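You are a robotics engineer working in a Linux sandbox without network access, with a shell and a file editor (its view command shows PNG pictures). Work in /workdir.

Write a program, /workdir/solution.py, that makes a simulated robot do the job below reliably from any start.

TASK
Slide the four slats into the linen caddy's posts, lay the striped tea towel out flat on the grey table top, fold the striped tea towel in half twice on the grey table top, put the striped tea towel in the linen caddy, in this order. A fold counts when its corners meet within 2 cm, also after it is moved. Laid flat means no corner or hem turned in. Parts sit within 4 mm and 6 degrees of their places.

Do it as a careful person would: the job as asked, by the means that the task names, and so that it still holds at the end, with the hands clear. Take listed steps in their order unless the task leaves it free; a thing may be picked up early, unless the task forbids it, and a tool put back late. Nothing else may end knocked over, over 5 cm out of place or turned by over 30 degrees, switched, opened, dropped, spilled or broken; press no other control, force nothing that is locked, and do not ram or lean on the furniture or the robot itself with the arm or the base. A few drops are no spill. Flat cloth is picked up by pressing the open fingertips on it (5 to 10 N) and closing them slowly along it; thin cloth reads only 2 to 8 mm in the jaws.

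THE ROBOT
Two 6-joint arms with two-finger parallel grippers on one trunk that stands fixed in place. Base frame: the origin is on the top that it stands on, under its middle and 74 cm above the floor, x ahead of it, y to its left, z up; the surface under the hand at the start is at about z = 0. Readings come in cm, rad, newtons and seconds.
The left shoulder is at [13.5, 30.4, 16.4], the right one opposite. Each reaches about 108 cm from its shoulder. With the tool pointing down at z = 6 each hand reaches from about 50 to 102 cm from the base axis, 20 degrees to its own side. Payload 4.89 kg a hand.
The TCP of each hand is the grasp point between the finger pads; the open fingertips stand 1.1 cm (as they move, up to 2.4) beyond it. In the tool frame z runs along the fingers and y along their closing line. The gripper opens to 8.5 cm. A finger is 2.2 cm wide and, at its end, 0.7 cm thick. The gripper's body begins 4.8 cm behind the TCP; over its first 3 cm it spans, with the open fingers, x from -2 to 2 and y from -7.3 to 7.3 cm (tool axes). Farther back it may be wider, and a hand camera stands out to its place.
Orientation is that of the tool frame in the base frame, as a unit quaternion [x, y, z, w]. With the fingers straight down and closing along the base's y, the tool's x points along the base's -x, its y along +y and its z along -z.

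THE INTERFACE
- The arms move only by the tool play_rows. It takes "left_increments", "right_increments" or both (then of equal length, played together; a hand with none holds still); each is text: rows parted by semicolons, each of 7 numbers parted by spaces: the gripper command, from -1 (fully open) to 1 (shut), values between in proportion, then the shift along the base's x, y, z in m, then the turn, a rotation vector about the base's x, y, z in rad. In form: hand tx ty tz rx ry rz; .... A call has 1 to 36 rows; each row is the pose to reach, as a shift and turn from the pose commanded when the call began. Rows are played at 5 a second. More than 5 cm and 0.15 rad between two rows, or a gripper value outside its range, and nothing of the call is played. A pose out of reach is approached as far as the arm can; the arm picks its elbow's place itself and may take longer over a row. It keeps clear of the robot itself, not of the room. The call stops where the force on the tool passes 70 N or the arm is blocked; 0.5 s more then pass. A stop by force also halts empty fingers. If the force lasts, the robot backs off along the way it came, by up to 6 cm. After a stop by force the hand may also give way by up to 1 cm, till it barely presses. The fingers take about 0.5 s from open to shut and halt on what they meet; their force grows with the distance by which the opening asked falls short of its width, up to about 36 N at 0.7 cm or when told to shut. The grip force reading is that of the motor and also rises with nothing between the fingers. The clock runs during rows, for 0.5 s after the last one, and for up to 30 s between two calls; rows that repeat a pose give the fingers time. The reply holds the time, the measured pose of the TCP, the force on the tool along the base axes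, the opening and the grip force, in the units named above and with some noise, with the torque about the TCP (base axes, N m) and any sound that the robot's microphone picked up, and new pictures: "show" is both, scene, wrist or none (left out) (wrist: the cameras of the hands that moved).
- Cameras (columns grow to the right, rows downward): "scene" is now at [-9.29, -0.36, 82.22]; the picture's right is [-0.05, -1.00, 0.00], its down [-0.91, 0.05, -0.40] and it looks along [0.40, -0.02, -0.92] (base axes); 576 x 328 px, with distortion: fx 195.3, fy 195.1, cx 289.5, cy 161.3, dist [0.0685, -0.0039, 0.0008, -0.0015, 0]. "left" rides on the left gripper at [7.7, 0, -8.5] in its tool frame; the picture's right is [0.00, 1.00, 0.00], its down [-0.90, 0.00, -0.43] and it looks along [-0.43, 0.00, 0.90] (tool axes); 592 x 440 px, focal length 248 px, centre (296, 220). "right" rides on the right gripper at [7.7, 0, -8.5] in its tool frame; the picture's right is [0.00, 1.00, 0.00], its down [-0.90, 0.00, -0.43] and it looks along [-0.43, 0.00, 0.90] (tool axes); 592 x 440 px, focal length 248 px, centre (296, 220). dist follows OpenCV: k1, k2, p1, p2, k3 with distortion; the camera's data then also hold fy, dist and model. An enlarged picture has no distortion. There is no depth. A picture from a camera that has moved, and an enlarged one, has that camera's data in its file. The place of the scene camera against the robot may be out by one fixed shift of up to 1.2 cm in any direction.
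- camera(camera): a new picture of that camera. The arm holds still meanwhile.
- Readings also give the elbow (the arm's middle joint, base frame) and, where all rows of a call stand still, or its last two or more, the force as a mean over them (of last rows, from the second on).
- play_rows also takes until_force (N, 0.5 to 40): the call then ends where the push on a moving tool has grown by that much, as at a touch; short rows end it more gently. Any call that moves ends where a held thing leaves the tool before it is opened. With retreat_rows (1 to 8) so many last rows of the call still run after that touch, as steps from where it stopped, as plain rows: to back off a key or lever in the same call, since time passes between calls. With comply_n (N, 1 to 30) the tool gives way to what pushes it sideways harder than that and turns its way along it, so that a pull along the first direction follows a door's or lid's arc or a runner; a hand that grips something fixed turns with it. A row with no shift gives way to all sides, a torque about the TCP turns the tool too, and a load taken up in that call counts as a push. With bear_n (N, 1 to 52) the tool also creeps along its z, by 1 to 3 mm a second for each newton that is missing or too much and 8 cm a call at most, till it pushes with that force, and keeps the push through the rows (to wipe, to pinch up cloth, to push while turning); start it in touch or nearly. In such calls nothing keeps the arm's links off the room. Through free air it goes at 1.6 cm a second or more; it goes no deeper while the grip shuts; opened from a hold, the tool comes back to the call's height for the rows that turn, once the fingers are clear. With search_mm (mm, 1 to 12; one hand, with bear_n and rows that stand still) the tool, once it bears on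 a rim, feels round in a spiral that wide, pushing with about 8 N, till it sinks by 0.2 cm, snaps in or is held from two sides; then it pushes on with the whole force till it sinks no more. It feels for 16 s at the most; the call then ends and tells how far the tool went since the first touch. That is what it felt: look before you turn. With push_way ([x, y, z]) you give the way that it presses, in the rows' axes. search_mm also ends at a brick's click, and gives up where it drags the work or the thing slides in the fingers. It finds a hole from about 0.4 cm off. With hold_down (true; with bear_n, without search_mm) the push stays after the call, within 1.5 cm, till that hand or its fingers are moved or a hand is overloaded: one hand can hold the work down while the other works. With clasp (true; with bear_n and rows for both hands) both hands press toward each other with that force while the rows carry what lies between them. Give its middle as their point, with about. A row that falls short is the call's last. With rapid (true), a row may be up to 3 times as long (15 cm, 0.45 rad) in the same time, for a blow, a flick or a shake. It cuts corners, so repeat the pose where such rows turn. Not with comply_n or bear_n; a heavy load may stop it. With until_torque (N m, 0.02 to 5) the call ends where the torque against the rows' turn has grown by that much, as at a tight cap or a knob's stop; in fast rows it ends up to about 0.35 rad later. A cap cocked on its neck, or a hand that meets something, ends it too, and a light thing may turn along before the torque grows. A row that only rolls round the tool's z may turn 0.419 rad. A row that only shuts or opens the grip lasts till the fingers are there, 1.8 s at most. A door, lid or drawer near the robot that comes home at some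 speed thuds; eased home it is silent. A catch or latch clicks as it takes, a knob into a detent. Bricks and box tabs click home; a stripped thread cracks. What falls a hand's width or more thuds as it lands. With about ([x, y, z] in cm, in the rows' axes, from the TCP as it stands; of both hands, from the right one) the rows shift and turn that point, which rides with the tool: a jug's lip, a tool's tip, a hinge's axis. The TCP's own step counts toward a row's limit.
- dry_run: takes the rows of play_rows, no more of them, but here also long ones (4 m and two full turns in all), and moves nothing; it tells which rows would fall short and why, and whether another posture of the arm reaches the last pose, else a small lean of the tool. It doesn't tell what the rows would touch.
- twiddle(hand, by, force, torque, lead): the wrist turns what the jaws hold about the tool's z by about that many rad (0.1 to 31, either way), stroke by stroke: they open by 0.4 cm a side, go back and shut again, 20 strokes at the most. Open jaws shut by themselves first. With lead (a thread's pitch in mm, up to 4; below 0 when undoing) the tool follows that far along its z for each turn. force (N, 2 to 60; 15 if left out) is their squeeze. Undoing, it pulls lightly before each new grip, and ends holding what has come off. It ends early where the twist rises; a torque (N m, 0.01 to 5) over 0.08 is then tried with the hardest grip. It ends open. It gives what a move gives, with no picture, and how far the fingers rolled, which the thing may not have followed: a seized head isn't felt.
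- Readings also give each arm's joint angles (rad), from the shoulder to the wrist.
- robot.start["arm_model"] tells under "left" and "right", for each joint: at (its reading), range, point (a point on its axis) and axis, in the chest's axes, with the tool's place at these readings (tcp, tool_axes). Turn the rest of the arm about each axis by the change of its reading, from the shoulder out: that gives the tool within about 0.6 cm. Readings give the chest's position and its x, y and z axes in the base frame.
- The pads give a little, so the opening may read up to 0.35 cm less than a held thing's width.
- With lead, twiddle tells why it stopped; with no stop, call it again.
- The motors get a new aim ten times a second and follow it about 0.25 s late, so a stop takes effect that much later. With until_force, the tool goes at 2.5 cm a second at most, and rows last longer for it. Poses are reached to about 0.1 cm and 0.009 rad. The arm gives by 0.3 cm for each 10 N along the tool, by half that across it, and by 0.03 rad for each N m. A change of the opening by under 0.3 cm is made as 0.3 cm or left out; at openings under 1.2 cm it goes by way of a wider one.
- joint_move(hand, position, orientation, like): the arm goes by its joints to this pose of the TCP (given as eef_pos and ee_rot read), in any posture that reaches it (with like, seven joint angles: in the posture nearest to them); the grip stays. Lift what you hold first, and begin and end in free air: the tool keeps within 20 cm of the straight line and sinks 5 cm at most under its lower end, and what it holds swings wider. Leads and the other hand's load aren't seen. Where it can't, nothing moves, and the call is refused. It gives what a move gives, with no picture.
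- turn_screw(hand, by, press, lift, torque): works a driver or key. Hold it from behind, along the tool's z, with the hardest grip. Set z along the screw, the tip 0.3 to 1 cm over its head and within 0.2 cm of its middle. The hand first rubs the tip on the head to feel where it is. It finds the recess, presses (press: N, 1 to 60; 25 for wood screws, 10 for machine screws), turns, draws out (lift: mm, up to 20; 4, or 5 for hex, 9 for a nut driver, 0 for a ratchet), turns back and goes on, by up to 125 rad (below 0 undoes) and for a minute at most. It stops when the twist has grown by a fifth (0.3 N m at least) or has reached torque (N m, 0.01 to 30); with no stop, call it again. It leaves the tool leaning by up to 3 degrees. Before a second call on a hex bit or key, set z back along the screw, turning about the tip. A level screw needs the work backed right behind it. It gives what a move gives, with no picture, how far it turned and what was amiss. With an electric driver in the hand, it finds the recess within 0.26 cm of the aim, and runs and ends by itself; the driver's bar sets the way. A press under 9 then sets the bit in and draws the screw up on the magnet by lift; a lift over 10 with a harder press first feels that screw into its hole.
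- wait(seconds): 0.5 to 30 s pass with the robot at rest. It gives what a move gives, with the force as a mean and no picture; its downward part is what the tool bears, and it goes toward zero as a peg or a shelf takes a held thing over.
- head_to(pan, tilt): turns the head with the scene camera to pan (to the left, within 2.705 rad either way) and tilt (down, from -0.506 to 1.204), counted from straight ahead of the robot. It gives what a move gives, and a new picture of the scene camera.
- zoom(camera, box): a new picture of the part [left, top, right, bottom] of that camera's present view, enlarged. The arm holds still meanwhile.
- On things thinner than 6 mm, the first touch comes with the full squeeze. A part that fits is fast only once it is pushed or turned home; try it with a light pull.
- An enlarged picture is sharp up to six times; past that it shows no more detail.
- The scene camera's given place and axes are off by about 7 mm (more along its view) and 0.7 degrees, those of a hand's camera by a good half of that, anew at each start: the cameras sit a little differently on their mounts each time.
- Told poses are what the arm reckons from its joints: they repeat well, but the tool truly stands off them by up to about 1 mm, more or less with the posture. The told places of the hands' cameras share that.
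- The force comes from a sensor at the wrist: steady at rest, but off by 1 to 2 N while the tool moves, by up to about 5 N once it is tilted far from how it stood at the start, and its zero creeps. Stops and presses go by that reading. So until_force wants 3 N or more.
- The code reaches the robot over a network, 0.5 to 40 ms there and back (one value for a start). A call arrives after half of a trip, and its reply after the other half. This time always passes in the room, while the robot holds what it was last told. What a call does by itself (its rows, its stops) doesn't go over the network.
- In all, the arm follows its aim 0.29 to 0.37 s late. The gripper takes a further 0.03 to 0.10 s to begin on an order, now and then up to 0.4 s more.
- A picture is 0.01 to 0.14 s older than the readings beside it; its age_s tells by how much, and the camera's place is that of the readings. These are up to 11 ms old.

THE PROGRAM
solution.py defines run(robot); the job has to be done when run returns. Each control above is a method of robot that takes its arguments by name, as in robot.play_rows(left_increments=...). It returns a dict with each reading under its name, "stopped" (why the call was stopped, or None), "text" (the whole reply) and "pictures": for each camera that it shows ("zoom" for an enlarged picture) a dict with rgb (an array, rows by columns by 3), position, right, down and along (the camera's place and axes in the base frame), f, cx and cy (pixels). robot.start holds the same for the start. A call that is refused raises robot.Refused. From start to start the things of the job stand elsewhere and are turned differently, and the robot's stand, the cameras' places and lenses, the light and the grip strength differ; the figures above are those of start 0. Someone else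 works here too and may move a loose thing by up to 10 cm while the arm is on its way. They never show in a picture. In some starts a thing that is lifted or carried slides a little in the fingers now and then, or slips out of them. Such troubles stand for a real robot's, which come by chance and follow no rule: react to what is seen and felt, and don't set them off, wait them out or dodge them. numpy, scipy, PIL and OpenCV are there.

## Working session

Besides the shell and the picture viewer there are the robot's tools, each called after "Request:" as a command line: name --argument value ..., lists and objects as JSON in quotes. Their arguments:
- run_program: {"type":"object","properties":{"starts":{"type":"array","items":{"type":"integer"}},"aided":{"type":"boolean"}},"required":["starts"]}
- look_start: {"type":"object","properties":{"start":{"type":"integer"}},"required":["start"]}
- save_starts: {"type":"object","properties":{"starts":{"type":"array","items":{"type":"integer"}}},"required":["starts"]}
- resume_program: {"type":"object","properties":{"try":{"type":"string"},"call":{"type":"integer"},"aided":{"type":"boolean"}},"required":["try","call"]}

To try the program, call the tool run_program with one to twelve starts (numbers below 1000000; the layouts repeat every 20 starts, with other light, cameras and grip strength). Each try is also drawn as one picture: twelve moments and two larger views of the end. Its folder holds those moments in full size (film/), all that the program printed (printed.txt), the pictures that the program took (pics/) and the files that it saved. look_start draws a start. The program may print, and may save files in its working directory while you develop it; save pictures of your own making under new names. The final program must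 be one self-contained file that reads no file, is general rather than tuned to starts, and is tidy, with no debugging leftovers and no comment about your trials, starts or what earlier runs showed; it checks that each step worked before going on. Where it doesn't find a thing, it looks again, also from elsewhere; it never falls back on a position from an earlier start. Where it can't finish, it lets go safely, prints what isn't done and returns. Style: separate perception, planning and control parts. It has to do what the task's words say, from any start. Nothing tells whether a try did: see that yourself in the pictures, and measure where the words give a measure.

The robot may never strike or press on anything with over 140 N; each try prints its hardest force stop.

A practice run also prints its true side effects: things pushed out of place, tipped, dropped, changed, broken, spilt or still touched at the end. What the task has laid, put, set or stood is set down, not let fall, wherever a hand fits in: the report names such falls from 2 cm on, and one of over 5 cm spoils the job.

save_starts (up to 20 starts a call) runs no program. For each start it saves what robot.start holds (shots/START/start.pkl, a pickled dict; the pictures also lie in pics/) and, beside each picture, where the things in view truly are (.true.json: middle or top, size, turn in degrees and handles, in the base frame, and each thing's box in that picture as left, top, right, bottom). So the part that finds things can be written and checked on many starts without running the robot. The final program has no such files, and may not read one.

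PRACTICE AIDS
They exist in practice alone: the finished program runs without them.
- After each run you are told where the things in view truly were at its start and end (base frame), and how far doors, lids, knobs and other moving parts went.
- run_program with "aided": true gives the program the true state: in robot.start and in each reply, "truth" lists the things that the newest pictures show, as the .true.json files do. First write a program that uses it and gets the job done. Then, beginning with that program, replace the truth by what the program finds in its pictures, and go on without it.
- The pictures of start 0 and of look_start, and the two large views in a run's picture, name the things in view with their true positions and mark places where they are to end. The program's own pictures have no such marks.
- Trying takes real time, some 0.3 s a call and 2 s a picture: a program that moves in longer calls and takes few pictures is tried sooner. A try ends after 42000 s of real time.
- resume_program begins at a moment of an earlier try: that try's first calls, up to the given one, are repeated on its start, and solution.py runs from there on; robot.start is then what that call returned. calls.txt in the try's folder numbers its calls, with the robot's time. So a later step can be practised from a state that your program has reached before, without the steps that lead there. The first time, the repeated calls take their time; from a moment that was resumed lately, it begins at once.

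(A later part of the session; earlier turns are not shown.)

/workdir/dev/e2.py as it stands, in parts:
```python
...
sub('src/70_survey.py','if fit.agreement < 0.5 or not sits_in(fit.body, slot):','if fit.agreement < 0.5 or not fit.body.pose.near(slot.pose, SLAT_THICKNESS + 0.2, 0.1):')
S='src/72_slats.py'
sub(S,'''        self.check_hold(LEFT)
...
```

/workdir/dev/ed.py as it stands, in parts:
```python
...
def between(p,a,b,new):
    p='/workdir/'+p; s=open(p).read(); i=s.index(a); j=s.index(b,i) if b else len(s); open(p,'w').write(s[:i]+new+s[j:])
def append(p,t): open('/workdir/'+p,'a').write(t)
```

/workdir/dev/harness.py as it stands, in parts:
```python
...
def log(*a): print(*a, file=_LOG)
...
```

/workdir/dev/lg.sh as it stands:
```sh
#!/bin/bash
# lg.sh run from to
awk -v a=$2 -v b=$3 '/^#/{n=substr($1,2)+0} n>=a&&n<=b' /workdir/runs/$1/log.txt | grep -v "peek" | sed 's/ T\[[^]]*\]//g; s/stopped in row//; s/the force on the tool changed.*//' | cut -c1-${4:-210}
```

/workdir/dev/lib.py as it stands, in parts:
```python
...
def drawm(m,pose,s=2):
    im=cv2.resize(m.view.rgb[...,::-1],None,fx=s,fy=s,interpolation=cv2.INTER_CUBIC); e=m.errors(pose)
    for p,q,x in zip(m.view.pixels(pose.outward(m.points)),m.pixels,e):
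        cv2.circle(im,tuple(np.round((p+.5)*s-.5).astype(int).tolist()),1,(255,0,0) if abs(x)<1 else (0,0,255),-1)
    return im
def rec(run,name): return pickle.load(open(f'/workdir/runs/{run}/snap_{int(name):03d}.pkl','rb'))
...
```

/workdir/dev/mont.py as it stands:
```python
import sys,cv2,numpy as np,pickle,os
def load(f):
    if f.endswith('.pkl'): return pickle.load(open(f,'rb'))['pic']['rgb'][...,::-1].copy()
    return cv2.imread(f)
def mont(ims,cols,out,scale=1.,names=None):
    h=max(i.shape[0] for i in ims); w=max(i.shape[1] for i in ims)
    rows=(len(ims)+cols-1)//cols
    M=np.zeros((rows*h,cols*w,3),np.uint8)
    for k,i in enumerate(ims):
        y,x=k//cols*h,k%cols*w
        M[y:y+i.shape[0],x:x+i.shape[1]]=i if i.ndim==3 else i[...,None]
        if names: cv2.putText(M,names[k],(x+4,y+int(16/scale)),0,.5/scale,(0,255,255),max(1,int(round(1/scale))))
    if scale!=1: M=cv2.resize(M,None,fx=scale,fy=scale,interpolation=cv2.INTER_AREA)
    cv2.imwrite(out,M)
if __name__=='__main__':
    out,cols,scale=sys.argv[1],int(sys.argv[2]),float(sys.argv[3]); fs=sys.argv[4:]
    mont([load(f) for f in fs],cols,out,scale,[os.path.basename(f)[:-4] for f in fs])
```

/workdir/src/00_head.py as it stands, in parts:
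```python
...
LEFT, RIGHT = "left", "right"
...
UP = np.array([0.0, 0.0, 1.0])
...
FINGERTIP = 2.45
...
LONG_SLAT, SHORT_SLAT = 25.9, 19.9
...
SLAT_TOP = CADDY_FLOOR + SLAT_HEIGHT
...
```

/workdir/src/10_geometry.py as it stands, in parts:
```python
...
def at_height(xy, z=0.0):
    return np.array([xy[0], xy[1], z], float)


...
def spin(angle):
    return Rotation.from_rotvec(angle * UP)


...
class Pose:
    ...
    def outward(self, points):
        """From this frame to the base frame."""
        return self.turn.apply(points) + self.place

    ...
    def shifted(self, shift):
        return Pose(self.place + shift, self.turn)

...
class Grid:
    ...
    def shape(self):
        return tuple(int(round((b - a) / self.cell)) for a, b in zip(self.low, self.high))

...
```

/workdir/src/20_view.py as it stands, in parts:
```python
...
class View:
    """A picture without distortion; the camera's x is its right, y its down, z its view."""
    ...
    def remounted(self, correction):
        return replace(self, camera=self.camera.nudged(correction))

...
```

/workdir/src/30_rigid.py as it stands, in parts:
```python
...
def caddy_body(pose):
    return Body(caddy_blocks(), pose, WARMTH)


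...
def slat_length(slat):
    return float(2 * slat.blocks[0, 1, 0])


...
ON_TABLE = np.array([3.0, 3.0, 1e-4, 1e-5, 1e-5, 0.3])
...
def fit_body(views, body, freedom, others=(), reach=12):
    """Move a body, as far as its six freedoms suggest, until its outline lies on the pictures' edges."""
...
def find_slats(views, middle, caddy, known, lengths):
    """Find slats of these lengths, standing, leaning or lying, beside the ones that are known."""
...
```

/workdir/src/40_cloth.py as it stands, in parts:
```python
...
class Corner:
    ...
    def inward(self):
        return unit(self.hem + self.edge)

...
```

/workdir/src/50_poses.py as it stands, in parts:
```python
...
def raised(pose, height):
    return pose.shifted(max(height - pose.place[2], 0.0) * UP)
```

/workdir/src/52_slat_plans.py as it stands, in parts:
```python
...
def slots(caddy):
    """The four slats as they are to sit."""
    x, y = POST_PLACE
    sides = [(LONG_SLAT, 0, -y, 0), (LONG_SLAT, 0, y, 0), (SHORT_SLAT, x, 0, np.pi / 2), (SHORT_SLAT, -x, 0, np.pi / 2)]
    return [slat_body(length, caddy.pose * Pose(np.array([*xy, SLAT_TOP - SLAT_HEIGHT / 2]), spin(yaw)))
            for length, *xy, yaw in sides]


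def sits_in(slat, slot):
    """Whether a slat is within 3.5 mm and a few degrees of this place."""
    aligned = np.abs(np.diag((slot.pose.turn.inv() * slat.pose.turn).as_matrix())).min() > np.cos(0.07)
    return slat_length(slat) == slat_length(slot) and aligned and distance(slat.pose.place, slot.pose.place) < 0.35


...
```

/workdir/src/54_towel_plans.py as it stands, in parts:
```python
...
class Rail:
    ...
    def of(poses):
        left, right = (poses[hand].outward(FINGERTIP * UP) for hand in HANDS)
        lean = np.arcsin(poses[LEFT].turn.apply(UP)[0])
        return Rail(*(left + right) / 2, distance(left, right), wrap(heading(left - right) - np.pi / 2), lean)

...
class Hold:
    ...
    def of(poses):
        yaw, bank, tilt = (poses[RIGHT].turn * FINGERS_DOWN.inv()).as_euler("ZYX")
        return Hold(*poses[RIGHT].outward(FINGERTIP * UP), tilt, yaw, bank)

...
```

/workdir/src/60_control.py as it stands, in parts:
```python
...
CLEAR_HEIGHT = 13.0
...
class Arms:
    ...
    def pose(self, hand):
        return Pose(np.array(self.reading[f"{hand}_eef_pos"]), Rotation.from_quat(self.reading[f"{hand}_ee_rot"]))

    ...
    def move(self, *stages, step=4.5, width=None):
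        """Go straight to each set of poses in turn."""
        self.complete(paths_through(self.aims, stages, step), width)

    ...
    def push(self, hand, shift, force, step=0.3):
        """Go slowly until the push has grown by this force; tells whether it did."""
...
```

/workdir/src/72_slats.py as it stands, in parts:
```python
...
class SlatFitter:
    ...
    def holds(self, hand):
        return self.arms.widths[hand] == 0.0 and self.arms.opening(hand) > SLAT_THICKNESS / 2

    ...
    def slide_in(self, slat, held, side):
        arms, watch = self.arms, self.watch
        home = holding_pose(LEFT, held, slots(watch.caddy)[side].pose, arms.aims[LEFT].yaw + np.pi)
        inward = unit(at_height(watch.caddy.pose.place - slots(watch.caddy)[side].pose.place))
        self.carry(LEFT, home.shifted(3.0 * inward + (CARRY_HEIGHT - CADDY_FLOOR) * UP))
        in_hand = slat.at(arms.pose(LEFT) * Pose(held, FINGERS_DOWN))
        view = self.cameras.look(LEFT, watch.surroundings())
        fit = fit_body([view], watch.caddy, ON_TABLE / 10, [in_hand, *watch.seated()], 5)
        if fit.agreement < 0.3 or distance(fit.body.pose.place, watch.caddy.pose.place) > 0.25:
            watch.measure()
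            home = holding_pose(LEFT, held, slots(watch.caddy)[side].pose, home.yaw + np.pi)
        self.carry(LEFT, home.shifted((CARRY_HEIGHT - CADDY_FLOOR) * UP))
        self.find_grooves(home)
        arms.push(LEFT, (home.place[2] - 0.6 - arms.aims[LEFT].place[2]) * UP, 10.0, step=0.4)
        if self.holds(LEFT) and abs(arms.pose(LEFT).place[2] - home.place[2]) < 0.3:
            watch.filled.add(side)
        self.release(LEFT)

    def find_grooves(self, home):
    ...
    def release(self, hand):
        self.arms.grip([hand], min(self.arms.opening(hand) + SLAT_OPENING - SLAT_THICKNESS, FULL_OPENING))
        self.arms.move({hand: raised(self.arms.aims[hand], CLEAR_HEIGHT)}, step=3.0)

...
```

```bash
cd /workdir; bash dev/lg.sh 065_start114 96 121 200; grep -n "def sits_in" -A8 src/*.py; cat dev/lib.py
```

```text
#96 PIC left go/fit_all/advance/slide_in/look ([[37.4, -29.8, 0.1], [40.9, -20.3, 0.1], [46.0, -20.1, 0.1], [58.1, -34.0, 0.1]], 0.21, 6.2)
#97 t=145.9 go/fit_all/advance/slide_in/carry/move/complete | l [36.6, 7.49, 12.14] y-89.8 F[0.0, -0.3, -0.3] op0.6 
#98 t=147.6 go/fit_all/advance/slide_in/find_grooves/push | l [36.62, 7.45, 10.67] y-89.8 F[-0.1, 0.1, 0.4] op0.6 
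#99 t=148.5 _all/advance/slide_in/find_grooves/move/complete | l [36.61, 7.46, 10.75] y-89.8 F[-0.1, -0.2, 0.0] op0.6 
#100 t=149.6 advance/slide_in/find_grooves/trim/move/complete | l [36.51, 7.5, 10.79] y-89.8 F[-0.3, -0.2, -0.7] op0.6 
#101 t=150.5 advance/slide_in/find_grooves/trim/move/complete | l [36.62, 7.36, 10.86] y-90.2 F[-0.2, 0.1, 0.0] op0.6 
#102 t=151.4 advance/slide_in/find_grooves/trim/move/complete | l [36.53, 7.48, 10.78] y-90.2 F[0.5, -0.6, 0.0] op0.6 
#103 t=153.9 go/fit_all/advance/slide_in/find_grooves/push | l [36.53, 7.46, 9.06] y-90.2 F[0.3, 0.2, 1.0] op0.6 
#104 t=157.0 go/fit_all/advance/slide_in/push | l [36.52, 7.46, 5.2] y-90.2 F[-0.4, -0.6, 0.6] op0.6 STOP  12 (left hand): 
#105 t=158.1 go/fit_all/advance/slide_in/release/grip | l [36.52, 7.46, 5.2] y-90.2 F[-0.6, -0.6, 0.5] op2.2 
#106 t=159.6 o/fit_all/advance/slide_in/release/move/complete | l [36.5, 7.47, 12.97] y-89.6 F[-0.7, 0.1, 0.0] op2.2 
#107 t=163.3 eck_slats/measure/view_from/travel/move/complete | l [55.35, 12.45, 31.7] y0.0 F[-0.6, 0.0, -0.4] op2.2 | r [47.98, -41.98, 30.0] y0.1 F[0.3, 0.4, 0.3] op2.2 
#108 t=164.4 ll/take_stock/check_slats/measure/view_from/rest | l [55.34, 12.46, 31.69] y0.0 F[-1.0, -0.1, -0.4] op2.2 | r [47.98, -41.98, 30.0] y0.1 F[0.4, 0.1, 0.2] op2.2 
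#109 PIC left ll/take_stock/check_slats/measure/view_from/look ([[37.4, -29.8, 0.1], [40.9, -20.3, 0.1], [46.0, -20.1, 0.1], [58.1, -34.0, 0.1]], 0.21, 6.2)
#110 PIC left go/fit_all/take_stock/check_slats/look ([[37.4, -29.8, 0.1], [40.9, -20.3, 0.1], [46.0, -20.1, 0.1], [58.1, -34.0, 0.1]], 0.21, 6.2)
#111 t=168.4 ake_stock/inspect/view_from/travel/move/complete | l [18.59, 2.66, 32.74] y-89.8 F[-0.3, -0.3, 1.1] op2.2 | r [47.97, -41.97, 30.0] y0.1 F[0.3, 0.2, 0.3] op2.2 
#112 t=169.4 go/fit_all/take_stock/inspect/view_from/rest | l [18.59, 2.66, 32.74] y-89.8 F[-0.2, -0.2, 0.9] op2.2 | r [47.98, -41.98, 30.0] y0.1 F[0.5, 0.2, 0.5] op2.2 
#113 PIC left go/fit_all/take_stock/inspect/view_from/look ([[37.4, -29.8, 0.1], [40.9, -20.3, 0.1], [46.0, -20.1, 0.1], [58.1, -34.0, 0.1]], 0.21, 6.2)
#114 t=171.6 ake_stock/inspect/view_from/travel/move/complete | l [36.58, 2.75, 32.73] y-89.8 F[-0.7, 0.6, 0.2] op2.2 | r [47.98, -41.98, 30.01] y0.1 F[0.4, 0.2, 0.4] op2.2 
#115 t=172.6 go/fit_all/take_stock/inspect/view_from/rest | l [36.55, 2.75, 32.73] y-89.8 F[-0.8, 0.4, 0.2] op2.2 | r [47.98, -41.98, 30.0] y0.1 F[0.6, 0.3, 0.3] op2.2 
#116 PIC left go/fit_all/take_stock/inspect/view_from/look ([[37.4, -29.8, 0.1], [40.9, -20.3, 0.1], [46.0, -20.1, 0.1], [58.1, -34.0, 0.1]], 0.21, 6.2)
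#117 t=174.8 ake_stock/inspect/view_from/travel/move/complete | l [54.54, 2.74, 32.67] y-89.8 F[-1.3, 0.3, 0.1] op2.2 | r [47.98, -41.98, 30.01] y0.1 F[0.3, 0.3, 0.4] op2.2 
#118 t=175.9 go/fit_all/take_stock/inspect/view_from/rest | l [54.54, 2.77, 32.78] y-89.8 F[-1.6, -0.3, 0.4] op2.2 | r [47.97, -41.97, 30.0] y0.1 F[0.6, 0.4, 0.4] op2.2 
#119 PIC left go/fit_all/take_stock/inspect/view_from/look ([[37.4, -29.8, 0.1], [40.9, -20.3, 0.1], [46.0, -20.1, 0.1], [58.1, -34.0, 0.1]], 0.21, 6.2)
#120 t=179.1 go/fit_all/advance/approach/travel/move/complete | l [36.62, 7.56, 16.11] y-90.0 F[-0.1, -0.6, -0.6] op2.2 
#121 PIC left go/fit_all/advance/approach/look ([[37.4, -29.8, 0.1], [40.9, -20.3, 0.1], [46.0, -20.1, 0.1], [58.1, -34.0, 0.1]], 0.21, 6.2)
src/52_slat_plans.py:24:def sits_in(slat, slot):
src/52_slat_plans.py-25-    """Whether a slat is within 3.5 mm and a few degrees of this place."""
src/52_slat_plans.py-26-    aligned = np.abs(np.diag((slot.pose.turn.inv() * slat.pose.turn).as_matrix())).min() > np.cos(0.07)
src/52_slat_plans.py-27-    return slat_length(slat) == slat_length(slot) and aligned and distance(slat.pose.place, slot.pose.place) < 0.35
src/52_slat_plans.py-28-
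src/52_slat_plans.py-29-
src/52_slat_plans.py-30-@dataclass(frozen=True)
src/52_slat_plans.py-31-class SlatGrasp:
src/52_slat_plans.py-32-    """A way to take a slat: lean is how far it is from standing, span the width between the jaws."""
import glob,pickle,json,sys,time,os
for _f in sorted(glob.glob('/workdir/src/*.py')): exec(compile(open(_f).read(),_f,'exec'),globals())
from mont import mont
np.set_printoptions(precision=3,suppress=True,linewidth=170)
def snap(run,name): return View.of(pickle.load(open(f'/workdir/runs/{run}/snap_{name}.pkl','rb'))['pic'])
def truth0(s): return json.load(open(f'/workdir/shots/{s%20}/pics/000_scene.true.json'))['things']
def drawm(m,pose,s=2):
    im=cv2.resize(m.view.rgb[...,::-1],None,fx=s,fy=s,interpolation=cv2.INTER_CUBIC); e=m.errors(pose)
    for p,q,x in zip(m.view.pixels(pose.outward(m.points)),m.pixels,e):
        cv2.circle(im,tuple(np.round((p+.5)*s-.5).astype(int).tolist()),1,(255,0,0) if abs(x)<1 else (0,0,255),-1)
    return im
def rec(run,name): return pickle.load(open(f'/workdir/runs/{run}/snap_{int(name):03d}.pkl','rb'))
def tagged(run,tag):
    L=open(f'/workdir/runs/{run}/log.txt').read().split('\n')
    return ['%03d'%int(L[i-1].split()[0][1:]) for i,l in enumerate(L) if l.startswith(tag)]
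def pics(run,pat=''):
    return ['%03d'%int(l.split()[0][1:]) for l in open(f'/workdir/runs/{run}/log.txt') if ' PIC ' in l and pat in l]
def u8(x,lo=0,hi=1): return np.clip((np.asarray(x,float)-lo)/(hi-lo)*255,0,255).astype(np.uint8)
def room_of(s):
    T=truth0(s); c=[t for t in T if t['name']=='linen caddy'][0]; tb=[t for t in T if 'table' in t['name']][0]
    return Room(tb['top'][0]+39.5,tb['top'][1]-59.45,caddy_body(Pose(at_height(c['centre']),spin(np.radians(c['yaw']-90)))))
def draw_towel(v,room,truth=None,box=((-46,3),(-2,72)),scale=1.):
    rgb,seen=v.from_above(TOWEL_MAP,CLOTH_TOP); im=rgb[...,::-1].astype(np.uint8).copy(); im[~seen]=0; t=Towel.on_table(v,room)
    px=lambda p: tuple(int(round(x)) for x in TOWEL_MAP.cells(p)[::-1])
    if t:
        cv2.polylines(im,[np.array([px(p) for p in t.outline])],True,(0,0,255),1)
        for c in t.corners:
            cv2.circle(im,px(c.place),4,(0,255,0) if c.is_true else (255,0,255),1)
            if c.score>0: cv2.line(im,px(c.place),px(c.place+5*c.score*c.hem),(0,200,0),2)
    for th in truth or []:
        for c in th.get('own_corners',[]): cv2.circle(im,px(c),2,(255,0,0),-1)
    a=TOWEL_MAP.cells([room.far+box[0][0],room.right+box[1][0]]).astype(int).clip(0); b=TOWEL_MAP.cells([room.far+box[0][1],room.right+box[1][1]]).astype(int)
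    im=im[a[0]:b[0],a[1]:b[1]][::-1,::-1]
    return t,cv2.resize(im,None,fx=scale,fy=scale,interpolation=cv2.INTER_AREA)
```

```bash
cd /workdir; cat src/30_rigid.py src/52_slat_plans.py
```

```text
# ======================================================================================
# Perception: the caddy and the slats
# ======================================================================================

TONE_STEP = {WARMTH: 0.35, GREENNESS: 0.08}


def caddy_blocks():
    """The caddy as blocks (low corner, high corner): its floor, and four slotted posts."""
    blocks = [[[*-CADDY_HALF, 0.0], [*CADDY_HALF, CADDY_FLOOR]]]
    inner, deep = -POST_HALF, -POST_HALF - SLOT_DEPTH
    post = np.array([[[inner, inner], [POST_HALF, POST_HALF]],
                     [[deep, SLOT_HALF], [inner, POST_HALF]], [[deep, inner], [inner, -SLOT_HALF]],
                     [[SLOT_HALF, deep], [POST_HALF, inner]], [[inner, deep], [-SLOT_HALF, inner]]])
    for signs in itertools.product((-1, 1), repeat=2):
        for low, high in np.sort((post + POST_PLACE) * signs, axis=1):
            blocks.append([[*low, CADDY_FLOOR], [*high, POST_TOP]])
    return np.array(blocks)


@dataclass(frozen=True)
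class Body:
    """A rigid thing that is made of blocks, with the tone that tells it from its background."""
    blocks: np.ndarray
    pose: Pose
    tone: int

    def at(self, pose):
        return replace(self, pose=pose)

    def corners(self):
        low, high = self.blocks[:, 0].min(0), self.blocks[:, 1].max(0)
        return self.pose.outward(list(itertools.product(*zip(low, high))))

    def gap(self, points):
        """How near the nearest of these points comes to the body."""
        points = self.pose.inward(points)[:, None]
        outside = np.maximum(self.blocks[:, 0] - points, points - self.blocks[:, 1])
        return float(outside.max(axis=-1).min())

    def crosses(self, starts, ends):
        """Which of these stretches pass through the body."""
        starts = self.pose.inward(starts)[:, None]
        ways = self.pose.inward(ends).reshape(-1, 1, 3) - starts
        ways = np.where(np.abs(ways) < 1e-9, 1e-9, ways)
        a, b = (self.blocks[:, 0] - starts) / ways, (self.blocks[:, 1] - starts) / ways
        enter, leave = np.minimum(a, b).max(-1), np.maximum(a, b).min(-1)
        return np.any((enter < leave) & (leave > 0) & (enter < 1), axis=1)


def caddy_body(pose):
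    return Body(caddy_blocks(), pose, WARMTH)


def slat_body(length, pose):
    """A slat; its frame lies at its middle, with x along it and y through it."""
    half = np.array([length, SLAT_THICKNESS, SLAT_HEIGHT]) / 2
    return Body(np.array([[-half, half]]), pose, GREENNESS)


def slat_length(slat):
    return float(2 * slat.blocks[0, 1, 0])


def outline(body, eye, others, clear):
    """Points of the outline, with tangents and normals, that have so much clear space behind them."""
    local_eye = body.pose.inward(eye)
    points, tangents, normals = [], [], []
    for (low, high), axis, a, b in itertools.product(body.blocks, range(3), (-1, 1), (-1, 1)):
        tangent, first, second = np.roll(np.eye(3), -axis, axis=0)
        faces = a * first + b * second
        middle = (low + high) / 2 + faces * ((high - low) / 2 - EDGE_RADIUS)
        sight = local_eye - middle
        if (a * first @ sight > 0) == (b * second @ sight > 0):
            continue
        normal = unit(np.cross(tangent, sight))
        normal *= np.sign(normal @ faces)
        reach = max((high - low)[axis] / 2 - 0.22, 0.0)
        count = int(np.ceil(6 * np.sqrt(reach))) + 1
        for along in np.linspace(-reach, reach, count):
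            points.append(middle + along * tangent + EDGE_RADIUS * normal)
            tangents.append(tangent)
            normals.append(normal)
    points, tangents, normals = np.array(points), np.array(tangents), np.array(normals)
    beside = body.pose.outward(points + 0.12 * normals)
    onward = unit(beside - eye)
    free = beside[:, 2] > 0.3
    for thing in (body, *others):
        free &= ~thing.crosses(beside + onward * (clear if thing.tone == body.tone else 0.0), eye)
    return points[free], tangents[free], normals[free]


@dataclass(frozen=True)
class EdgeMatches:
    """Points of a body's outline, and where a picture shows the edge that belongs to each."""
    view: View
    points: np.ndarray
    pixels: np.ndarray
    across: np.ndarray
    expected: int

    def errors(self, pose, correction=None):
        view = self.view if correction is None else self.view.remounted(correction)
        return np.sum((view.pixels(pose.outward(self.points)) - self.pixels) * self.across, axis=1)


def match_edges(view, body, reach, others=(), by_tone=False):
    """Look within so many pixels of the outline for the end of the body's tone, or for any edge."""
    points, tangents, normals = outline(body, view.camera.place, others, 20.0 if by_tone else 0.5)
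    if not len(points):
        return EdgeMatches(view, points, points[:, :2], points[:, :2], 0)
    pixels = view.pixels(body.pose.outward(points))
    along = unit(view.pixels(body.pose.outward(points + 0.1 * tangents)) - pixels)
    across = along[:, ::-1] * [1, -1]
    outside = view.pixels(body.pose.outward(points + 0.1 * normals)) - pixels
    across *= np.sign(np.sum(across * outside, axis=1, keepdims=True))
    steps = np.arange(-reach - 2, reach + 2.1, 0.5)
    line = pixels[:, None] + steps[:, None] * across[:, None]
    profile = np.mean([view.colours(line + k * along[:, None]) for k in (-1.5, 0, 1.5)], axis=0)
    if by_tone:
        tone = tones(profile)[..., body.tone] / TONE_STEP[body.tone]
        tone = np.minimum(tone, tone.min(axis=1, keepdims=True) + 1.0)
        strength = -ndimage.gaussian_filter1d(tone, 2.0, axis=1, order=1) / 0.04
    else:
        strength = np.linalg.norm(ndimage.gaussian_filter1d(profile, 1.2, axis=1, order=1), axis=2) / 2.5
    inner = strength[:, 1:-1]
    peaks = np.where((inner > strength[:, :-2]) & (inner >= strength[:, 2:]), inner, 0.0)
    scores = peaks * np.exp(-0.5 * (steps[1:-1] / reach) ** 2) * (np.abs(steps[1:-1]) <= reach)
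    rows, best = np.arange(len(points)), np.argmax(scores, axis=1) + 1
    before, top, after = (strength[rows, best + k] for k in (-1, 0, 1))
    offsets = steps[best] + 0.25 * (after - before) / np.maximum(2 * top - before - after, 1e-6)
    shown = view.shows(pixels, reach + 3)
    found = shown & (scores.max(axis=1) > 1.0)
    pixels = pixels + offsets[:, None] * across
    return EdgeMatches(view, points[found], pixels[found], across[found], int(shown.sum()))


ON_TABLE = np.array([3.0, 3.0, 1e-4, 1e-5, 1e-5, 0.3])
NEARLY_ON_TABLE = np.array([3.0, 3.0, 1.0, 0.005, 0.005, 0.3])
ANY_WAY = np.array([0.5, 0.5, 0.5, 0.1, 0.05, 0.05])


@dataclass(frozen=True)
class Fit:
    body: Body
    matches: list

    @property
    def agreement(self):
        """The share of the outline that lies on an edge."""
        close = sum(np.sum(np.abs(each.errors(self.body.pose)) < 1.3) for each in self.matches)
        return float(close) / max(sum(each.expected for each in self.matches), 12)


def fit_body(views, body, freedom, others=(), reach=12):
    """Move a body, as far as its six freedoms suggest, until its outline lies on the pictures' edges."""
    first = body.pose
    change = np.zeros(6)
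    for reach, by_tone in ((reach, True), (5, True), (2.5, False), (2, False)):
        matches = [match_edges(view, body, reach, others, by_tone) for view in views]

        def errors(guess):
            return np.concatenate([*(each.errors(first.nudged(guess * freedom)) for each in matches), 0.5 * guess])

        if sum(len(each.points) for each in matches) >= 12:
            change = least_squares(errors, change, loss="cauchy", f_scale=reach / 4).x
        body = body.at(first.nudged(change * freedom))
    return Fit(body, matches)


def calibrate(sightings, caddy):
    """The correction of a hand camera's mount that makes its views of the caddy agree."""
    spread = np.array([0.4, 0.4, 0.4, 0.007, 0.007, 0.007])

    def placed(guess):
        return caddy.pose.nudged([guess[6], guess[7], 0.0, 0.0, 0.0, guess[8] * 0.05])

    def errors(guess):
        seen = [m.errors(placed(guess), guess[:6] * spread) + guess[9] for m in sightings]
        return np.concatenate([*seen, 0.5 * guess[:6]])

    guess = least_squares(errors, np.zeros(10), loss="soft_l1").x
    guess = least_squares(errors, guess, loss="cauchy", f_scale=0.6).x
    return guess[:6] * spread, caddy.at(placed(guess)), float(np.median(np.abs(errors(guess))))


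def oblong(half, angle, cell, size):
    """A mask of a turned rectangle in the middle of a square of cells."""
    offsets = (np.moveaxis(np.indices((size, size)), 0, -1) - size // 2) * cell
    along = direction(angle)
    return (np.abs(offsets @ along) < half[0]) & (np.abs(offsets @ left_of(along)) < half[1])


def spot_caddy(view):
    """Find the caddy roughly, as a wooden rectangle with table all round it."""
    grid = Grid((0.0, -60.0), (90.0, 70.0), 0.5)
    rgb, seen = view.from_above(grid, CADDY_FLOOR)
    wood = np.clip((tones_against_table(rgb, seen)[..., WARMTH] - 0.1) / 0.2, 0, 1)
    wood = np.where(seen, wood, 0.3).astype(np.float32)
    best_score, best = 0.55, None
    for angle in np.radians(np.arange(-90, 90, 1.5)):
        inside, whole = (oblong(CADDY_HALF + rim, angle, grid.cell, 91) for rim in (0.0, 1.7))
        band = inside & ~oblong(CADDY_HALF - 2.0, angle, grid.cell, 91)
        around = whole & ~inside
        pattern = 0.5 * (inside / inside.sum() + band / band.sum()) - around / around.sum()
        scores = cv2.filter2D(wood, -1, pattern.astype(np.float32))
        cell = np.unravel_index(np.argmax(scores), scores.shape)
        if scores[cell] > best_score:
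            best_score, best = scores[cell], Pose(at_height(grid.places(cell)), spin(angle))
    return best and caddy_body(best)


def slat_colour(rgb):
    """How much each pixel looks like a slat, from -1 to 1; glare bleaches their green to white."""
    tone = cv2.GaussianBlur(tones_against_table(rgb), (0, 0), 0.7)
    green = np.where(tone[..., WARMTH] > -0.25, np.clip((tone[..., GREENNESS] - 0.02) / 0.012, -1, 1), -1.0)
    return np.where(rgb[..., 1] > 246, np.where(rgb[..., 2] > 222, 1.0, -1.0), green).astype(np.float32)


def spot_green(view):
    """The middle and the direction of each patch that has the colour of the slats."""
    grid = Grid((10.0, -50.0), (80.0, 70.0), 0.4)
    rgb, seen = view.from_above(grid, SLAT_TOP / 2)
    tone = tones_against_table(rgb, seen)
    green = ndimage.binary_opening(seen & (tone[..., GREENNESS] > 0.032) & (tone[..., WARMTH] > -0.18))
    labels, count = ndimage.label(ndimage.binary_dilation(green, iterations=3))
    patches = [grid.places(np.argwhere(green & (labels == k + 1))) for k in range(count)]
    return [(patch.mean(axis=0), heading(main_axis(patch))) for patch in patches if len(patch) > 60]


class SlatEvidence:
    """The green in several pictures that the slats known so far don't account for."""

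    def __init__(self, views, known):
        self.views = views
        self.maps = [slat_colour(view.rgb) for view in views]
        for slat in known:
            self.discount(slat)

    def discount(self, slat):
        for view, green in zip(self.views, self.maps):
            hull = cv2.convexHull(view.pixels(slat.corners()).round().astype(np.int32))
            cv2.fillConvexPoly(green, hull, 0.0)
            cv2.polylines(green, [hull], True, 0.0, 3)

    def at(self, points):
        return np.array([ndimage.map_coordinates(green, np.moveaxis(view.pixels(points), -1, 0)[::-1], order=0)
                         for view, green in zip(self.views, self.maps)])

    def lumps(self, middle):
        """The connected parts of space that are green from every side, the largest first."""
        grid = Grid(tuple(middle[:2] - 26), tuple(middle[:2] + 26), 0.3)
        points = np.array([grid.points(z) for z in np.arange(0.3, 11.5, 0.4)])
        green = self.at(points)
        labels, _ = ndimage.label((green.min(axis=0) >= 0) & (green.sum(axis=0) > 1.2), np.ones((3, 3, 3)))
        sizes = np.bincount(labels.ravel())[1:]
        return [points[labels == k + 1] for k in np.argsort(-sizes)[:5] if sizes[k] > 150]

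    def cover(self, slat, places, turns):
        """For each pose, the green area that the slat would cover, less the area that isn't green."""
        half = slat.blocks[0, 1]
        rim = [(y, z) for y in (-1, 1) for z in np.linspace(-0.85, 0.85, 6)] + [(0, -1), (0, 1)]
        skin = np.array([(x, *rim[k * 5 % len(rim)]) for k, x in enumerate(np.linspace(-1, 1, 16 * len(rim)))])
        on_face = np.abs(skin[:, 1]) == 1
        points = places[:, None] + (skin * half) @ turns.inv().as_matrix()
        total = 0.0
        for view, green in zip(self.views, self.at(points)):
            sight = np.abs(turns.inv().apply(unit(places - view.camera.place)))
            total += green[:, on_face].mean(axis=1) * sight[:, 1] * half[2]
            total += green[:, ~on_face].mean(axis=1) * sight[:, 2] * half[1]
        return total * half[0]

    def best_cover(self, lump, length, standing):
        """Search at random, ever more narrowly, for the pose in which a slat covers this lump best."""
        axis, middle = main_axis(lump), (lump.min(axis=0) + lump.max(axis=0)) / 2
        mean = np.r_[middle, heading(axis), -np.arcsin(axis[2]), 0.0]
        spread = np.array([1.0, 1.0, 1.0, 0.04, 0.06, 1.2])
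        if standing:
            mean[[2, 4]], spread[[2, 4, 5]] = (SLAT_TOP - SLAT_HEIGHT / 2, 0.0), 0.0
        slat, chance = slat_body(length, None), np.random.default_rng(0)
        guesses = mean + spread * chance.normal(size=(100 if standing else 900, 6))
        for _ in range(8 if standing else 20):
            scores = self.cover(slat, guesses[:, :3], Rotation.from_euler("ZYX", guesses[:, 3:]))
            best = guesses[np.argsort(-scores)[:10]]
            spread *= 0.85
            guesses = np.r_[best, np.tile(best, (12, 1)) + 0.4 * spread * chance.normal(size=(120, 6))]
        best[0, 5] = wrap(best[0, 5], np.pi)
        return scores.max(), slat.at(Pose(best[0, :3], Rotation.from_euler("ZYX", best[0, 3:])))


def find_slats(views, middle, caddy, known, lengths):
    """Find slats of these lengths, standing, leaning or lying, beside the ones that are known."""
    evidence, guesses = SlatEvidence(views, known), []
    for lump in evidence.lumps(middle):
        if np.ptp(lump @ main_axis(lump)) > SHORT_SLAT / 2:
            covers = [[evidence.best_cover(lump, length, standing) for length in lengths] for standing in (True, False)]
            guesses.append([max(each, key=lambda cover: cover[0])[1] for each in covers])
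    found = []
    for group in guesses:
        others = [caddy, *known, *(other[0] for other in guesses if other is not group)]
        fit = max((fit_body(views, guess, ANY_WAY, others, 5) for guess in group), key=lambda each: each.agreement)
        if fit.agreement > 0.6 and all(distance(fit.body.pose.place, slat.pose.place) > 1 for slat in found):
            found.append(fit.body)
    return found


# ======================================================================================
# Planning: the slats
# ======================================================================================

SLAT_OPENING = 2.2
SLAT_BITE = 1.1
CARRY_HEIGHT = POST_TOP + 1.8

# Shifts along and across a slat, and turns, with which it is offered to the grooves.
GROOVE_SEARCH = [(0, 0, 0), (0, 0.08, 0), (0, -0.08, 0), (0, 0, 0.006), (0, 0, -0.006),
                 (0.3, 0, 0), (-0.3, 0, 0), (0, 0.16, 0), (0, -0.16, 0)]


def slots(caddy):
    """The four slats as they are to sit."""
    x, y = POST_PLACE
    sides = [(LONG_SLAT, 0, -y, 0), (LONG_SLAT, 0, y, 0), (SHORT_SLAT, x, 0, np.pi / 2), (SHORT_SLAT, -x, 0, np.pi / 2)]
    return [slat_body(length, caddy.pose * Pose(np.array([*xy, SLAT_TOP - SLAT_HEIGHT / 2]), spin(yaw)))
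            for length, *xy, yaw in sides]


def sits_in(slat, slot):
    """Whether a slat is within 3.5 mm and a few degrees of this place."""
    aligned = np.abs(np.diag((slot.pose.turn.inv() * slat.pose.turn).as_matrix())).min() > np.cos(0.07)
    return slat_length(slat) == slat_length(slot) and aligned and distance(slat.pose.place, slot.pose.place) < 0.35


@dataclass(frozen=True)
class SlatGrasp:
    """A way to take a slat: lean is how far it is from standing, span the width between the jaws."""
    pose: Pose
    width: float
    span: float
    lean: float
    room: float

    @property
    def by_faces(self):
        return self.span == SLAT_THICKNESS


def slat_grasp(slat, obstacles):
    """Take a standing slat by its faces and a fallen one by its edges, where the fingers have room."""
    along, _, upward = slat.pose.turn.as_matrix().T
    upward = upward if upward[2] > 0 else -upward
    along = along * np.sign(along[:2] @ direction(easier_yaw(LEFT, slat.pose.place, heading(along))))
    over = unit(UP - along[2] * along)
    lean = float(np.arccos(min(upward @ over, 1.0)))
    if lean < 0.45:
        over, span, width, rise = upward, SLAT_THICKNESS, SLAT_OPENING, SLAT_HEIGHT / 2 - SLAT_BITE
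    else:
        span = SLAT_HEIGHT * np.sin(lean) + SLAT_THICKNESS * np.cos(lean)
        lower_corner = (SLAT_THICKNESS * np.sin(lean) - SLAT_HEIGHT * np.cos(lean)) / 2
        width, rise = span + 1.1, lower_corner - 0.45 + tip_reach(span)
    turn = Rotation.from_matrix(np.column_stack([-along, np.cross(over, along), -over]))
    grasps = []
    for offset in (0, 2, -2, 4, -4, 6, -6, 8, -8):
        pose = Pose(slat.pose.place + offset * along + rise * over, turn)
        room = min(thing.gap(pose.outward(finger_skin(width))) for thing in obstacles)
        grasps.append(SlatGrasp(pose, width, span, lean, min(room, 0.2)))
    return max(grasps, key=lambda grasp: grasp.room)


def holding_pose(hand, held, goal, near):
    """The hand's pose, with the fingers down, that puts the middle of a held slat at the goal."""
    yaw = near + wrap(goal.yaw - near, np.pi)
    if abs(wrist_angle(hand, goal.place, yaw)) > WRIST_RANGE - 0.3:
        yaw += np.pi
    pose = hand_pose(goal.place, yaw)
    return pose.shifted(-pose.turn.apply(held))


def handover_poses(place, held):
    """The hands lean apart, so that the right one meets the edge of the slat that the left holds flat."""
    slat = Pose(place, Rotation.from_rotvec([np.pi / 4, 0.0, 0.0]))
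    turn = slat.turn.inv() * FINGERS_DOWN
    aside = held[0] - 6.0 * (1 if held[0] > 0 else -1)
    taker = slat * hand_pose([aside, 0.0, SLAT_HEIGHT / 2 - SLAT_BITE + 0.5], 0.0)
    return Pose(place - turn.apply(held), turn), taker
```

```bash
cd /workdir/dev; cat > t31.py <<'E'
from lib import *
run='065_start114'
L=open(f'/workdir/runs/{run}/log.txt').read().split('\n')
corr=np.array([float(x) for x in [l for l in L if l.startswith('CORR left')][0].split()[2:]])
ims=[]
for p in ['109','144','351']:
    r=rec(run,p); v=View.of(r['pic']).remounted(corr)
    c=[t for t in r['truth'] if t['name']=='linen caddy' and 'centre' in t][0]
    cad=caddy_body(Pose(at_height(c['centre']),spin(np.radians(c['yaw']-90))))
    filled={0,2,3}
    cad=fit_body([v],cad,ON_TABLE,[slots(cad)[k] for k in filled]).body
    print(cad.pose.place,cad.pose.yaw, v.camera.place)
    for side in filled:
        slot=slots(cad)[side]
        fit=fit_body([v],slot,ON_TABLE/20,[cad,*(slots(cad)[o] for o in filled-{side})],5)
        print(p,side,fit.agreement,fit.body.pose.place-slot.pose.place, fit.matches[0].expected)
    ims.append(drawm(fit.matches[0],fit.body.pose,1))
views=[View.of(rec(run,p)['pic']).remounted(corr) for p in ('113','116','119')]
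r=rec(run,'109'); c=[t for t in r['truth'] if t['name']=='linen caddy' and 'centre' in t][0]
cad=caddy_body(Pose(at_height(c['centre']),spin(np.radians(c['yaw']-90))))
for s in find_slats(views,np.array([36.5,7.5,2]),cad,[slots(cad)[0],slots(cad)[2]],{SHORT_SLAT}):
    print(s.pose.place,s.pose.turn.as_euler('ZYX'))
cv2.imwrite('/workdir/v/a.png',np.hstack([ims[0][:440],views[1].rgb[:440,:,::-1]]) if ims[0].shape[0]>=440 and views[1].rgb.shape[0]>=440 else ims[0])
E
python3 t31.py; grep -n "^#104\|^#139" -A1 ../runs/065_start114/log.txt | cut -c1-400
```

```text
[50.521  7.463 -0.   ] 0.00029952433417481354 [48.221 12.071 40.813]
109 0 1.0 [ 0.002 -0.011 -0.   ] 27
109 2 1.0 [0.049 0.092 0.   ] 24
109 3 1.0 [-0.064  0.019  0.   ] 24
[49.767  7.519 -0.   ] 0.004529932573979722 [47.631 12.231 40.887]
144 0 1.0 [ 0.166 -0.013 -0.   ] 24
144 2 1.0 [ 0.056  0.035 -0.   ] 24
144 3 1.0 [-0.02 -0.07  0.  ] 24
[47.2    7.357 -0.   ] 0.018491157249439734 [45.142 11.98  40.883]
351 0 1.0 [ 0.23   0.019 -0.   ] 25
351 2 1.0 [ 0.034  0.147 -0.   ] 21
351 3 1.0 [ 0.052 -0.002 -0.   ] 25
[36.5    7.189  2.723] [1.572 0.001 0.139]
106:#104 t=157.0 go/fit_all/advance/slide_in/push | l [36.52, 7.46, 5.2] y-90.2 F[-0.4, -0.6, 0.6] T[-0.01, -0.13, 0.0] op0.6 STOP stopped in row 12 (left hand): the force on the tool changed by as much as was asked; the 
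107-#105 t=158.1 go/fit_all/advance/slide_in/release/grip | l [36.52, 7.46, 5.2] y-90.2 F[-0.6, -0.6, 0.5] T[0.08, -0.11, 0.02] op2.2 
--
141:#139 t=209.3 go/fit_all/advance/slide_in/push | l [35.81, 7.47, 4.17] y-89.6 F[0.3, -0.9, 3.2] T[0.18, 0.0, 0.01] op0.6 
142-#140 t=210.4 go/fit_all/advance/slide_in/release/grip | l [35.82, 7.48, 4.05] y-89.6 F[-0.4, 0.0, 0.8] T[-0.01, -0.09, 0.01] op2.2 
```

```bash
cd /workdir/dev; cat ed.py; cat > e1.py <<'E'
from ed import *
between('52_slat_plans.py','def sits_in(slat, slot):','\n\n@dataclass(frozen=True)\nclass SlatGrasp','''def sits_in(slat, slot):
    """Whether a slat stands in this place, and not beside it or part way up."""
    along, across, up = slot.pose.inward(slat.pose.outward(slat.blocks[0] * [1, 0, 0])).T
    return (slat_length(slat) == slat_length(slot) and abs(slat.pose.turn.apply(UP)[2]) > 0.97
            and abs(along.mean()) < 0.7 and np.abs(across).max() < 0.45 and up.max() < 0.35)
''')
E
cat t25.py; python3 t25.py 065 aside last
```

```text
def sub(p,a,b,n=1):
    p='/workdir/'+p; s=open(p).read(); assert a in s,(p,a); open(p,'w').write(s.replace(a,b) if n==0 else s.replace(a,b,n))
def between(p,a,b,new):
    p='/workdir/'+p; s=open(p).read(); i=s.index(a); j=s.index(b,i) if b else len(s); open(p,'w').write(s[:i]+new+s[j:])
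def append(p,t): open('/workdir/'+p,'a').write(t)
import sys; sys.path.insert(0,'/workdir/dev')
from rep import *
for run in sorted(glob.glob('/workdir/runs/'+sys.argv[1]+'*')):
    for S in rounds(run):
        if 'fold2' not in S: continue
        i=S['i']; q=S['fold2'][0][i]; d=S['fold1'][0][i]
        print(run[23:],[S['tune'].get(k) for k in sys.argv[2:]],'flat z',S['flat'][0][i][:,2],'L',(d[0]-d[1])[:2],'R',(d[3]-d[2])[:2],'f2',f(q-q[0]*[1,1,0]),'3D %.1f 2D %.1f'%(sp(q),sp(q[:,:2])))
108 [4.7, 'C'] flat z [0.7 0.1 0.2 1.1] L [-0.1 -0.1] R [-0.8 -0.7] f2 (0.0 0.0 0.1) (0.0 0.1 0.3) (0.1 0.3 0.4) (0.0 0.5 1.5) 3D 1.5 2D 0.5
111 [3.7, 'C'] flat z [0.9 0.1 0.3 1.1] L [ 0.2 -0.1] R [-0.9 -0.5] f2 (0.0 0.0 0.1) (-0.2 0.1 0.2) (0.0 -0.1 0.3) (-0.6 0.3 1.3) 3D 1.4 2D 0.7
112 [4.7, 'C'] flat z [0.2 0.7 0.9 1. ] L [ 0.2 -0.3] R [-0.8 -0.5] f2 (0.0 0.0 0.1) (0.0 0.3 0.6) (0.0 -1.6 0.4) (1.1 0.5 1.8) 3D 2.8 2D 2.4
114 [3.7, 'B'] flat z [0.7 0.2 0.1 0.1] L [-0.4  0.7] R [0.5 0.7] f2 (0.0 0.0 0.1) (0.4 -0.7 0.5) (-0.7 0.0 0.5) (-0.1 -0.7 0.7) 3D 1.3 2D 1.3
115 [3.7, 'B'] flat z [0.9 0.1 0.3 1.7] L [-0.8  1.3] R [0.2 0.8] f2 (0.0 0.0 0.1) (1.0 -0.9 0.1) (-0.6 0.6 0.7) (-0.3 -0.3 1.2) 3D 2.3 2D 2.2
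118 [3.7, 'B'] flat z [0.9 0.2 0.1 1. ] L [ 0.4 -0.1] R [-1.  -0.6] f2 (0.0 0.0 0.1) (-0.4 0.1 0.3) (0.1 0.2 0.7) (-1.2 0.8 1.6) 3D 2.1 2D 1.4
119 [3.7, 'B'] flat z [0.1 0.1 0.2 0.7] L [ 0.1 -0.8] R [-0.9 -1.2] f2 (0.0 0.0 0.1) (-0.1 0.7 0.3) (-0.2 0.4 0.5) (-1.1 1.3 1.0) 3D 1.9 2D 1.7
```

```bash
cd /workdir/dev; sed -i "s#'52_slat#'src/52_slat#" e1.py; cat >> e1.py <<'E'
sub('src/72_slats.py','''        if self.holds(LEFT) and abs(arms.pose(LEFT).place[2] - home.place[2]) < 0.3:
            watch.filled.add(side)
        self.release(LEFT)
''','''        arrived = self.holds(LEFT) and abs(arms.pose(LEFT).place[2] - home.place[2]) < 0.3
        self.release(LEFT)
        if arrived or self.press_home(slots(watch.caddy)[side]):
            watch.filled.add(side)

    def press_home(self, slot):
        """Press on a slat with the closed fingertips; tells whether its top is then at the right height."""
        arms = self.arms
        top = Pose(at_height(slot.pose.place, SLAT_TOP + FINGERTIP), arms.aims[LEFT].turn)
        arms.move({LEFT: top.shifted(6.0 * UP)}, width=0.0)
        arms.push(LEFT, -6.8 * UP, 8.0)
        miss = arms.pose(LEFT).place[2] - top.place[2]
        arms.move({LEFT: raised(top, CLEAR_HEIGHT)})
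        return abs(miss) < 0.3
''')
E
python3 e1.py; cat rep.py; for b in 058 059 060 064; do echo $b; python3 t25.py $b 2>&1 | cut -c1-190; done
```

```text
import glob,re,ast,numpy as np,sys
np.set_printoptions(precision=1,suppress=True,linewidth=200)
def rounds(run):
    R=[];S={};c=None;ob=None;tag=None;tune=None;n=0;looks=0
    for l in open(run+'/log.txt'):
        m=re.search(r'^#(\d+) PIC .*?(\(\[\[.*\))$',l.strip())
        if m:
            c=np.array(ast.literal_eval(m.group(2))[0]); n=int(m.group(1))
            if tag: S[('s_' if 'fold2' in S else '')+tag[0]]=(c,tag[1],n); tag=None
        if l.startswith('TOWEL'): ob=np.array(ast.literal_eval(re.search(r'oblong (\[\[.*?\]\])',l).group(1))); looks+=1
        if l.startswith('TEST {'): S={'tune':ast.literal_eval(l[5:])}; R.append(S); looks=0
        m=re.match(r'TEST (\w+) \[(.*?)\]',l)
        if m: tag=(m.group(1),np.array(m.group(2).split(),float))
        if l.startswith('STAGE'):
            S[l.split()[1]]=(c,ob,n)
            if 'flat' in l: S['looks']=looks; S['i']=[int(np.argmin(np.linalg.norm(c[:,:2]-o,axis=1))) for o in ob]
    return R
def sp(q): return np.linalg.norm(q[:,None]-q,axis=-1).max()
f=lambda a:' '.join('(%.1f %.1f %.1f)'%tuple(p) for p in np.atleast_2d(a))
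if __name__=='__main__':
  for run in sorted(glob.glob('/workdir/runs/'+sys.argv[1]+'*')):
    for S in rounds(run):
        if 'fold1' not in S: print(run[23:],'--'); continue
        i=S['i']; o=run[23:]
        for k in sys.argv[2:]:
            if k=='tune': o+=' '+str(list(S[k].values()))
            elif k=='looks': o+=' looks %d'%S[k]
            elif k not in S: continue
            elif k=='fold1': d=S[k][0][i]; o+=' face%d L%s R%s'%(i[0]%2,f(d[0]-d[1]),f(d[3]-d[2]))
            else:
                q=S[k][0][i]; ref=S[k][1] if S[k][1].ndim==1 else q[0]*[1,1,0]; o+=' |%s#%d %.1f %s'%(k,S[k][2],sp(q),f(q-ref))
        print(o)
058
059
84 [] flat z [1.4 1.5 0.1 0.1] L [0.1 2. ] R [0.5 1.2] f2 (0.0 0.0 0.1) (0.4 -1.4 1.0) (-0.3 -0.6 0.9) (0.6 -1.9 0.8) 3D 2.1 2D 2.0
84 [] flat z [1.  1.5 0.1 0.6] L [ 3.6 -1.6] R [-0.8 -2.1] f2 (0.0 0.0 0.1) (-3.0 2.0 0.4) (-0.3 -2.9 1.2) (-1.0 -0.7 1.2) 3D 5.7 2D 5.6
85 [] flat z [0.9 0.1 1.1 1.2] L [ 0.1 -0.2] R [-0.3 -0.6] f2 (0.0 0.0 0.1) (-0.2 0.2 0.2) (-1.0 -2.1 0.4) (0.1 0.1 1.9) 3D 2.9 2D 2.5
86 [] flat z [1.8 1.2 0.1 1.5] L [0.7 1. ] R [2.5 0.4] f2 (0.0 0.0 0.1) (-0.3 -0.8 1.0) (-2.4 0.1 0.6) (-0.1 -0.6 1.5) 3D 2.6 2D 2.4
87 [] flat z [1.3 0.1 0.1 1.2] L [ 0.1 -0.3] R [-1.1 -1.1] f2 (0.0 0.0 0.1) (-0.1 0.4 0.2) (-0.1 -0.6 0.6) (-1.6 0.7 1.2) 3D 2.1 2D 2.0
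87 [] flat z [1.2 0.4 1.2 0.1] L [ 0.3 -1.1] R [ 0.  -0.6] f2 (0.0 0.0 0.1) (-0.3 0.8 0.2) (-5.0 -1.0 0.5) (0.3 0.1 0.1) 3D 5.4 2D 5.4
88 [] flat z [1.3 0.4 0.1 0.1] L [-0.5  1.2] R [0.6 1.3] f2 (0.0 0.0 0.1) (0.6 -1.1 0.5) (-0.2 -0.4 1.0) (0.5 -1.8 0.9) 3D 2.0 2D 1.9
88 [] flat z [0.1 0.1 1.3 1.3] L [-0.4  1. ] R [0.1 0.1] f2 (0.0 0.0 0.1) (0.5 -1.0 0.3) (-0.5 -0.7 0.4) (-0.5 -1.5 1.6) 3D 2.2 2D 1.6
89 [] flat z [1.3 0.9 1.8 1.2] L [ 0.1 -0.4] R [ 0.2 -0.8] f2 (0.0 0.0 0.1) (0.1 0.4 0.5) (0.7 -0.5 0.4) (-0.6 0.3 1.9) 3D 2.1 2D 1.5
89 [] flat z [1.6 1.6 0.1 1.3] L [ 1.5 -1. ] R [-0.5 -0.7] f2 (0.0 0.0 0.1) (-1.0 0.9 1.0) (0.4 -1.8 0.7) (-0.2 -1.0 1.5) 3D 3.1 2D 3.0
90 [] flat z [0.7 0.1 1.1 1.3] L [ 0.1 -0.3] R [-0.6 -0.3] f2 (0.0 0.0 0.3) (-0.2 0.3 0.4) (0.7 -0.6 0.2) (-0.5 -0.2 1.8) 3D 2.0 2D 1.3
92 [] flat z [0.1 0.8 0.1 1.3] L [-0.1 -1. ] R [-0.5 -1.1] f2 (0.0 0.0 0.6) (0.1 0.7 0.9) (0.6 -0.8 1.0) (-0.2 0.0 1.5) 3D 1.6 2D 1.6
94 [] flat z [1.2 0.1 1.1 1.1] L [0.1 0.8] R [2.9 0.7] f2 (0.0 0.0 0.1) (-0.1 -0.9 0.3) (-3.1 0.7 0.3) (-0.6 -0.2 1.0) 3D 3.4 2D 3.4
94 [] flat z [0.2 0.9 0.1 0.1] L [-0.3  1.1] R [0.6 0.9] f2 (0.0 0.0 0.1) (0.5 -0.8 0.7) (-0.1 -0.5 1.3) (0.5 -1.6 1.4) 3D 2.1 2D 1.7
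95 [] flat z [1.9 0.1 1.2 1.3] L [ 0.2 -0.3] R [-0.7 -0.8] f2 (0.0 0.0 0.1) (-0.2 0.2 0.2) (0.6 -1.1 0.3) (-0.9 -0.2 1.8) 3D 2.3 2D 1.7
95 [] flat z [1.  0.8 0.1 1.1] L [ 0.3 -0.7] R [-0.2 -0.6] f2 (0.0 0.0 0.1) (-0.3 0.6 0.7) (0.0 -0.9 0.7) (-0.4 -0.5 1.3) 3D 1.5 2D 1.5
060
064
```

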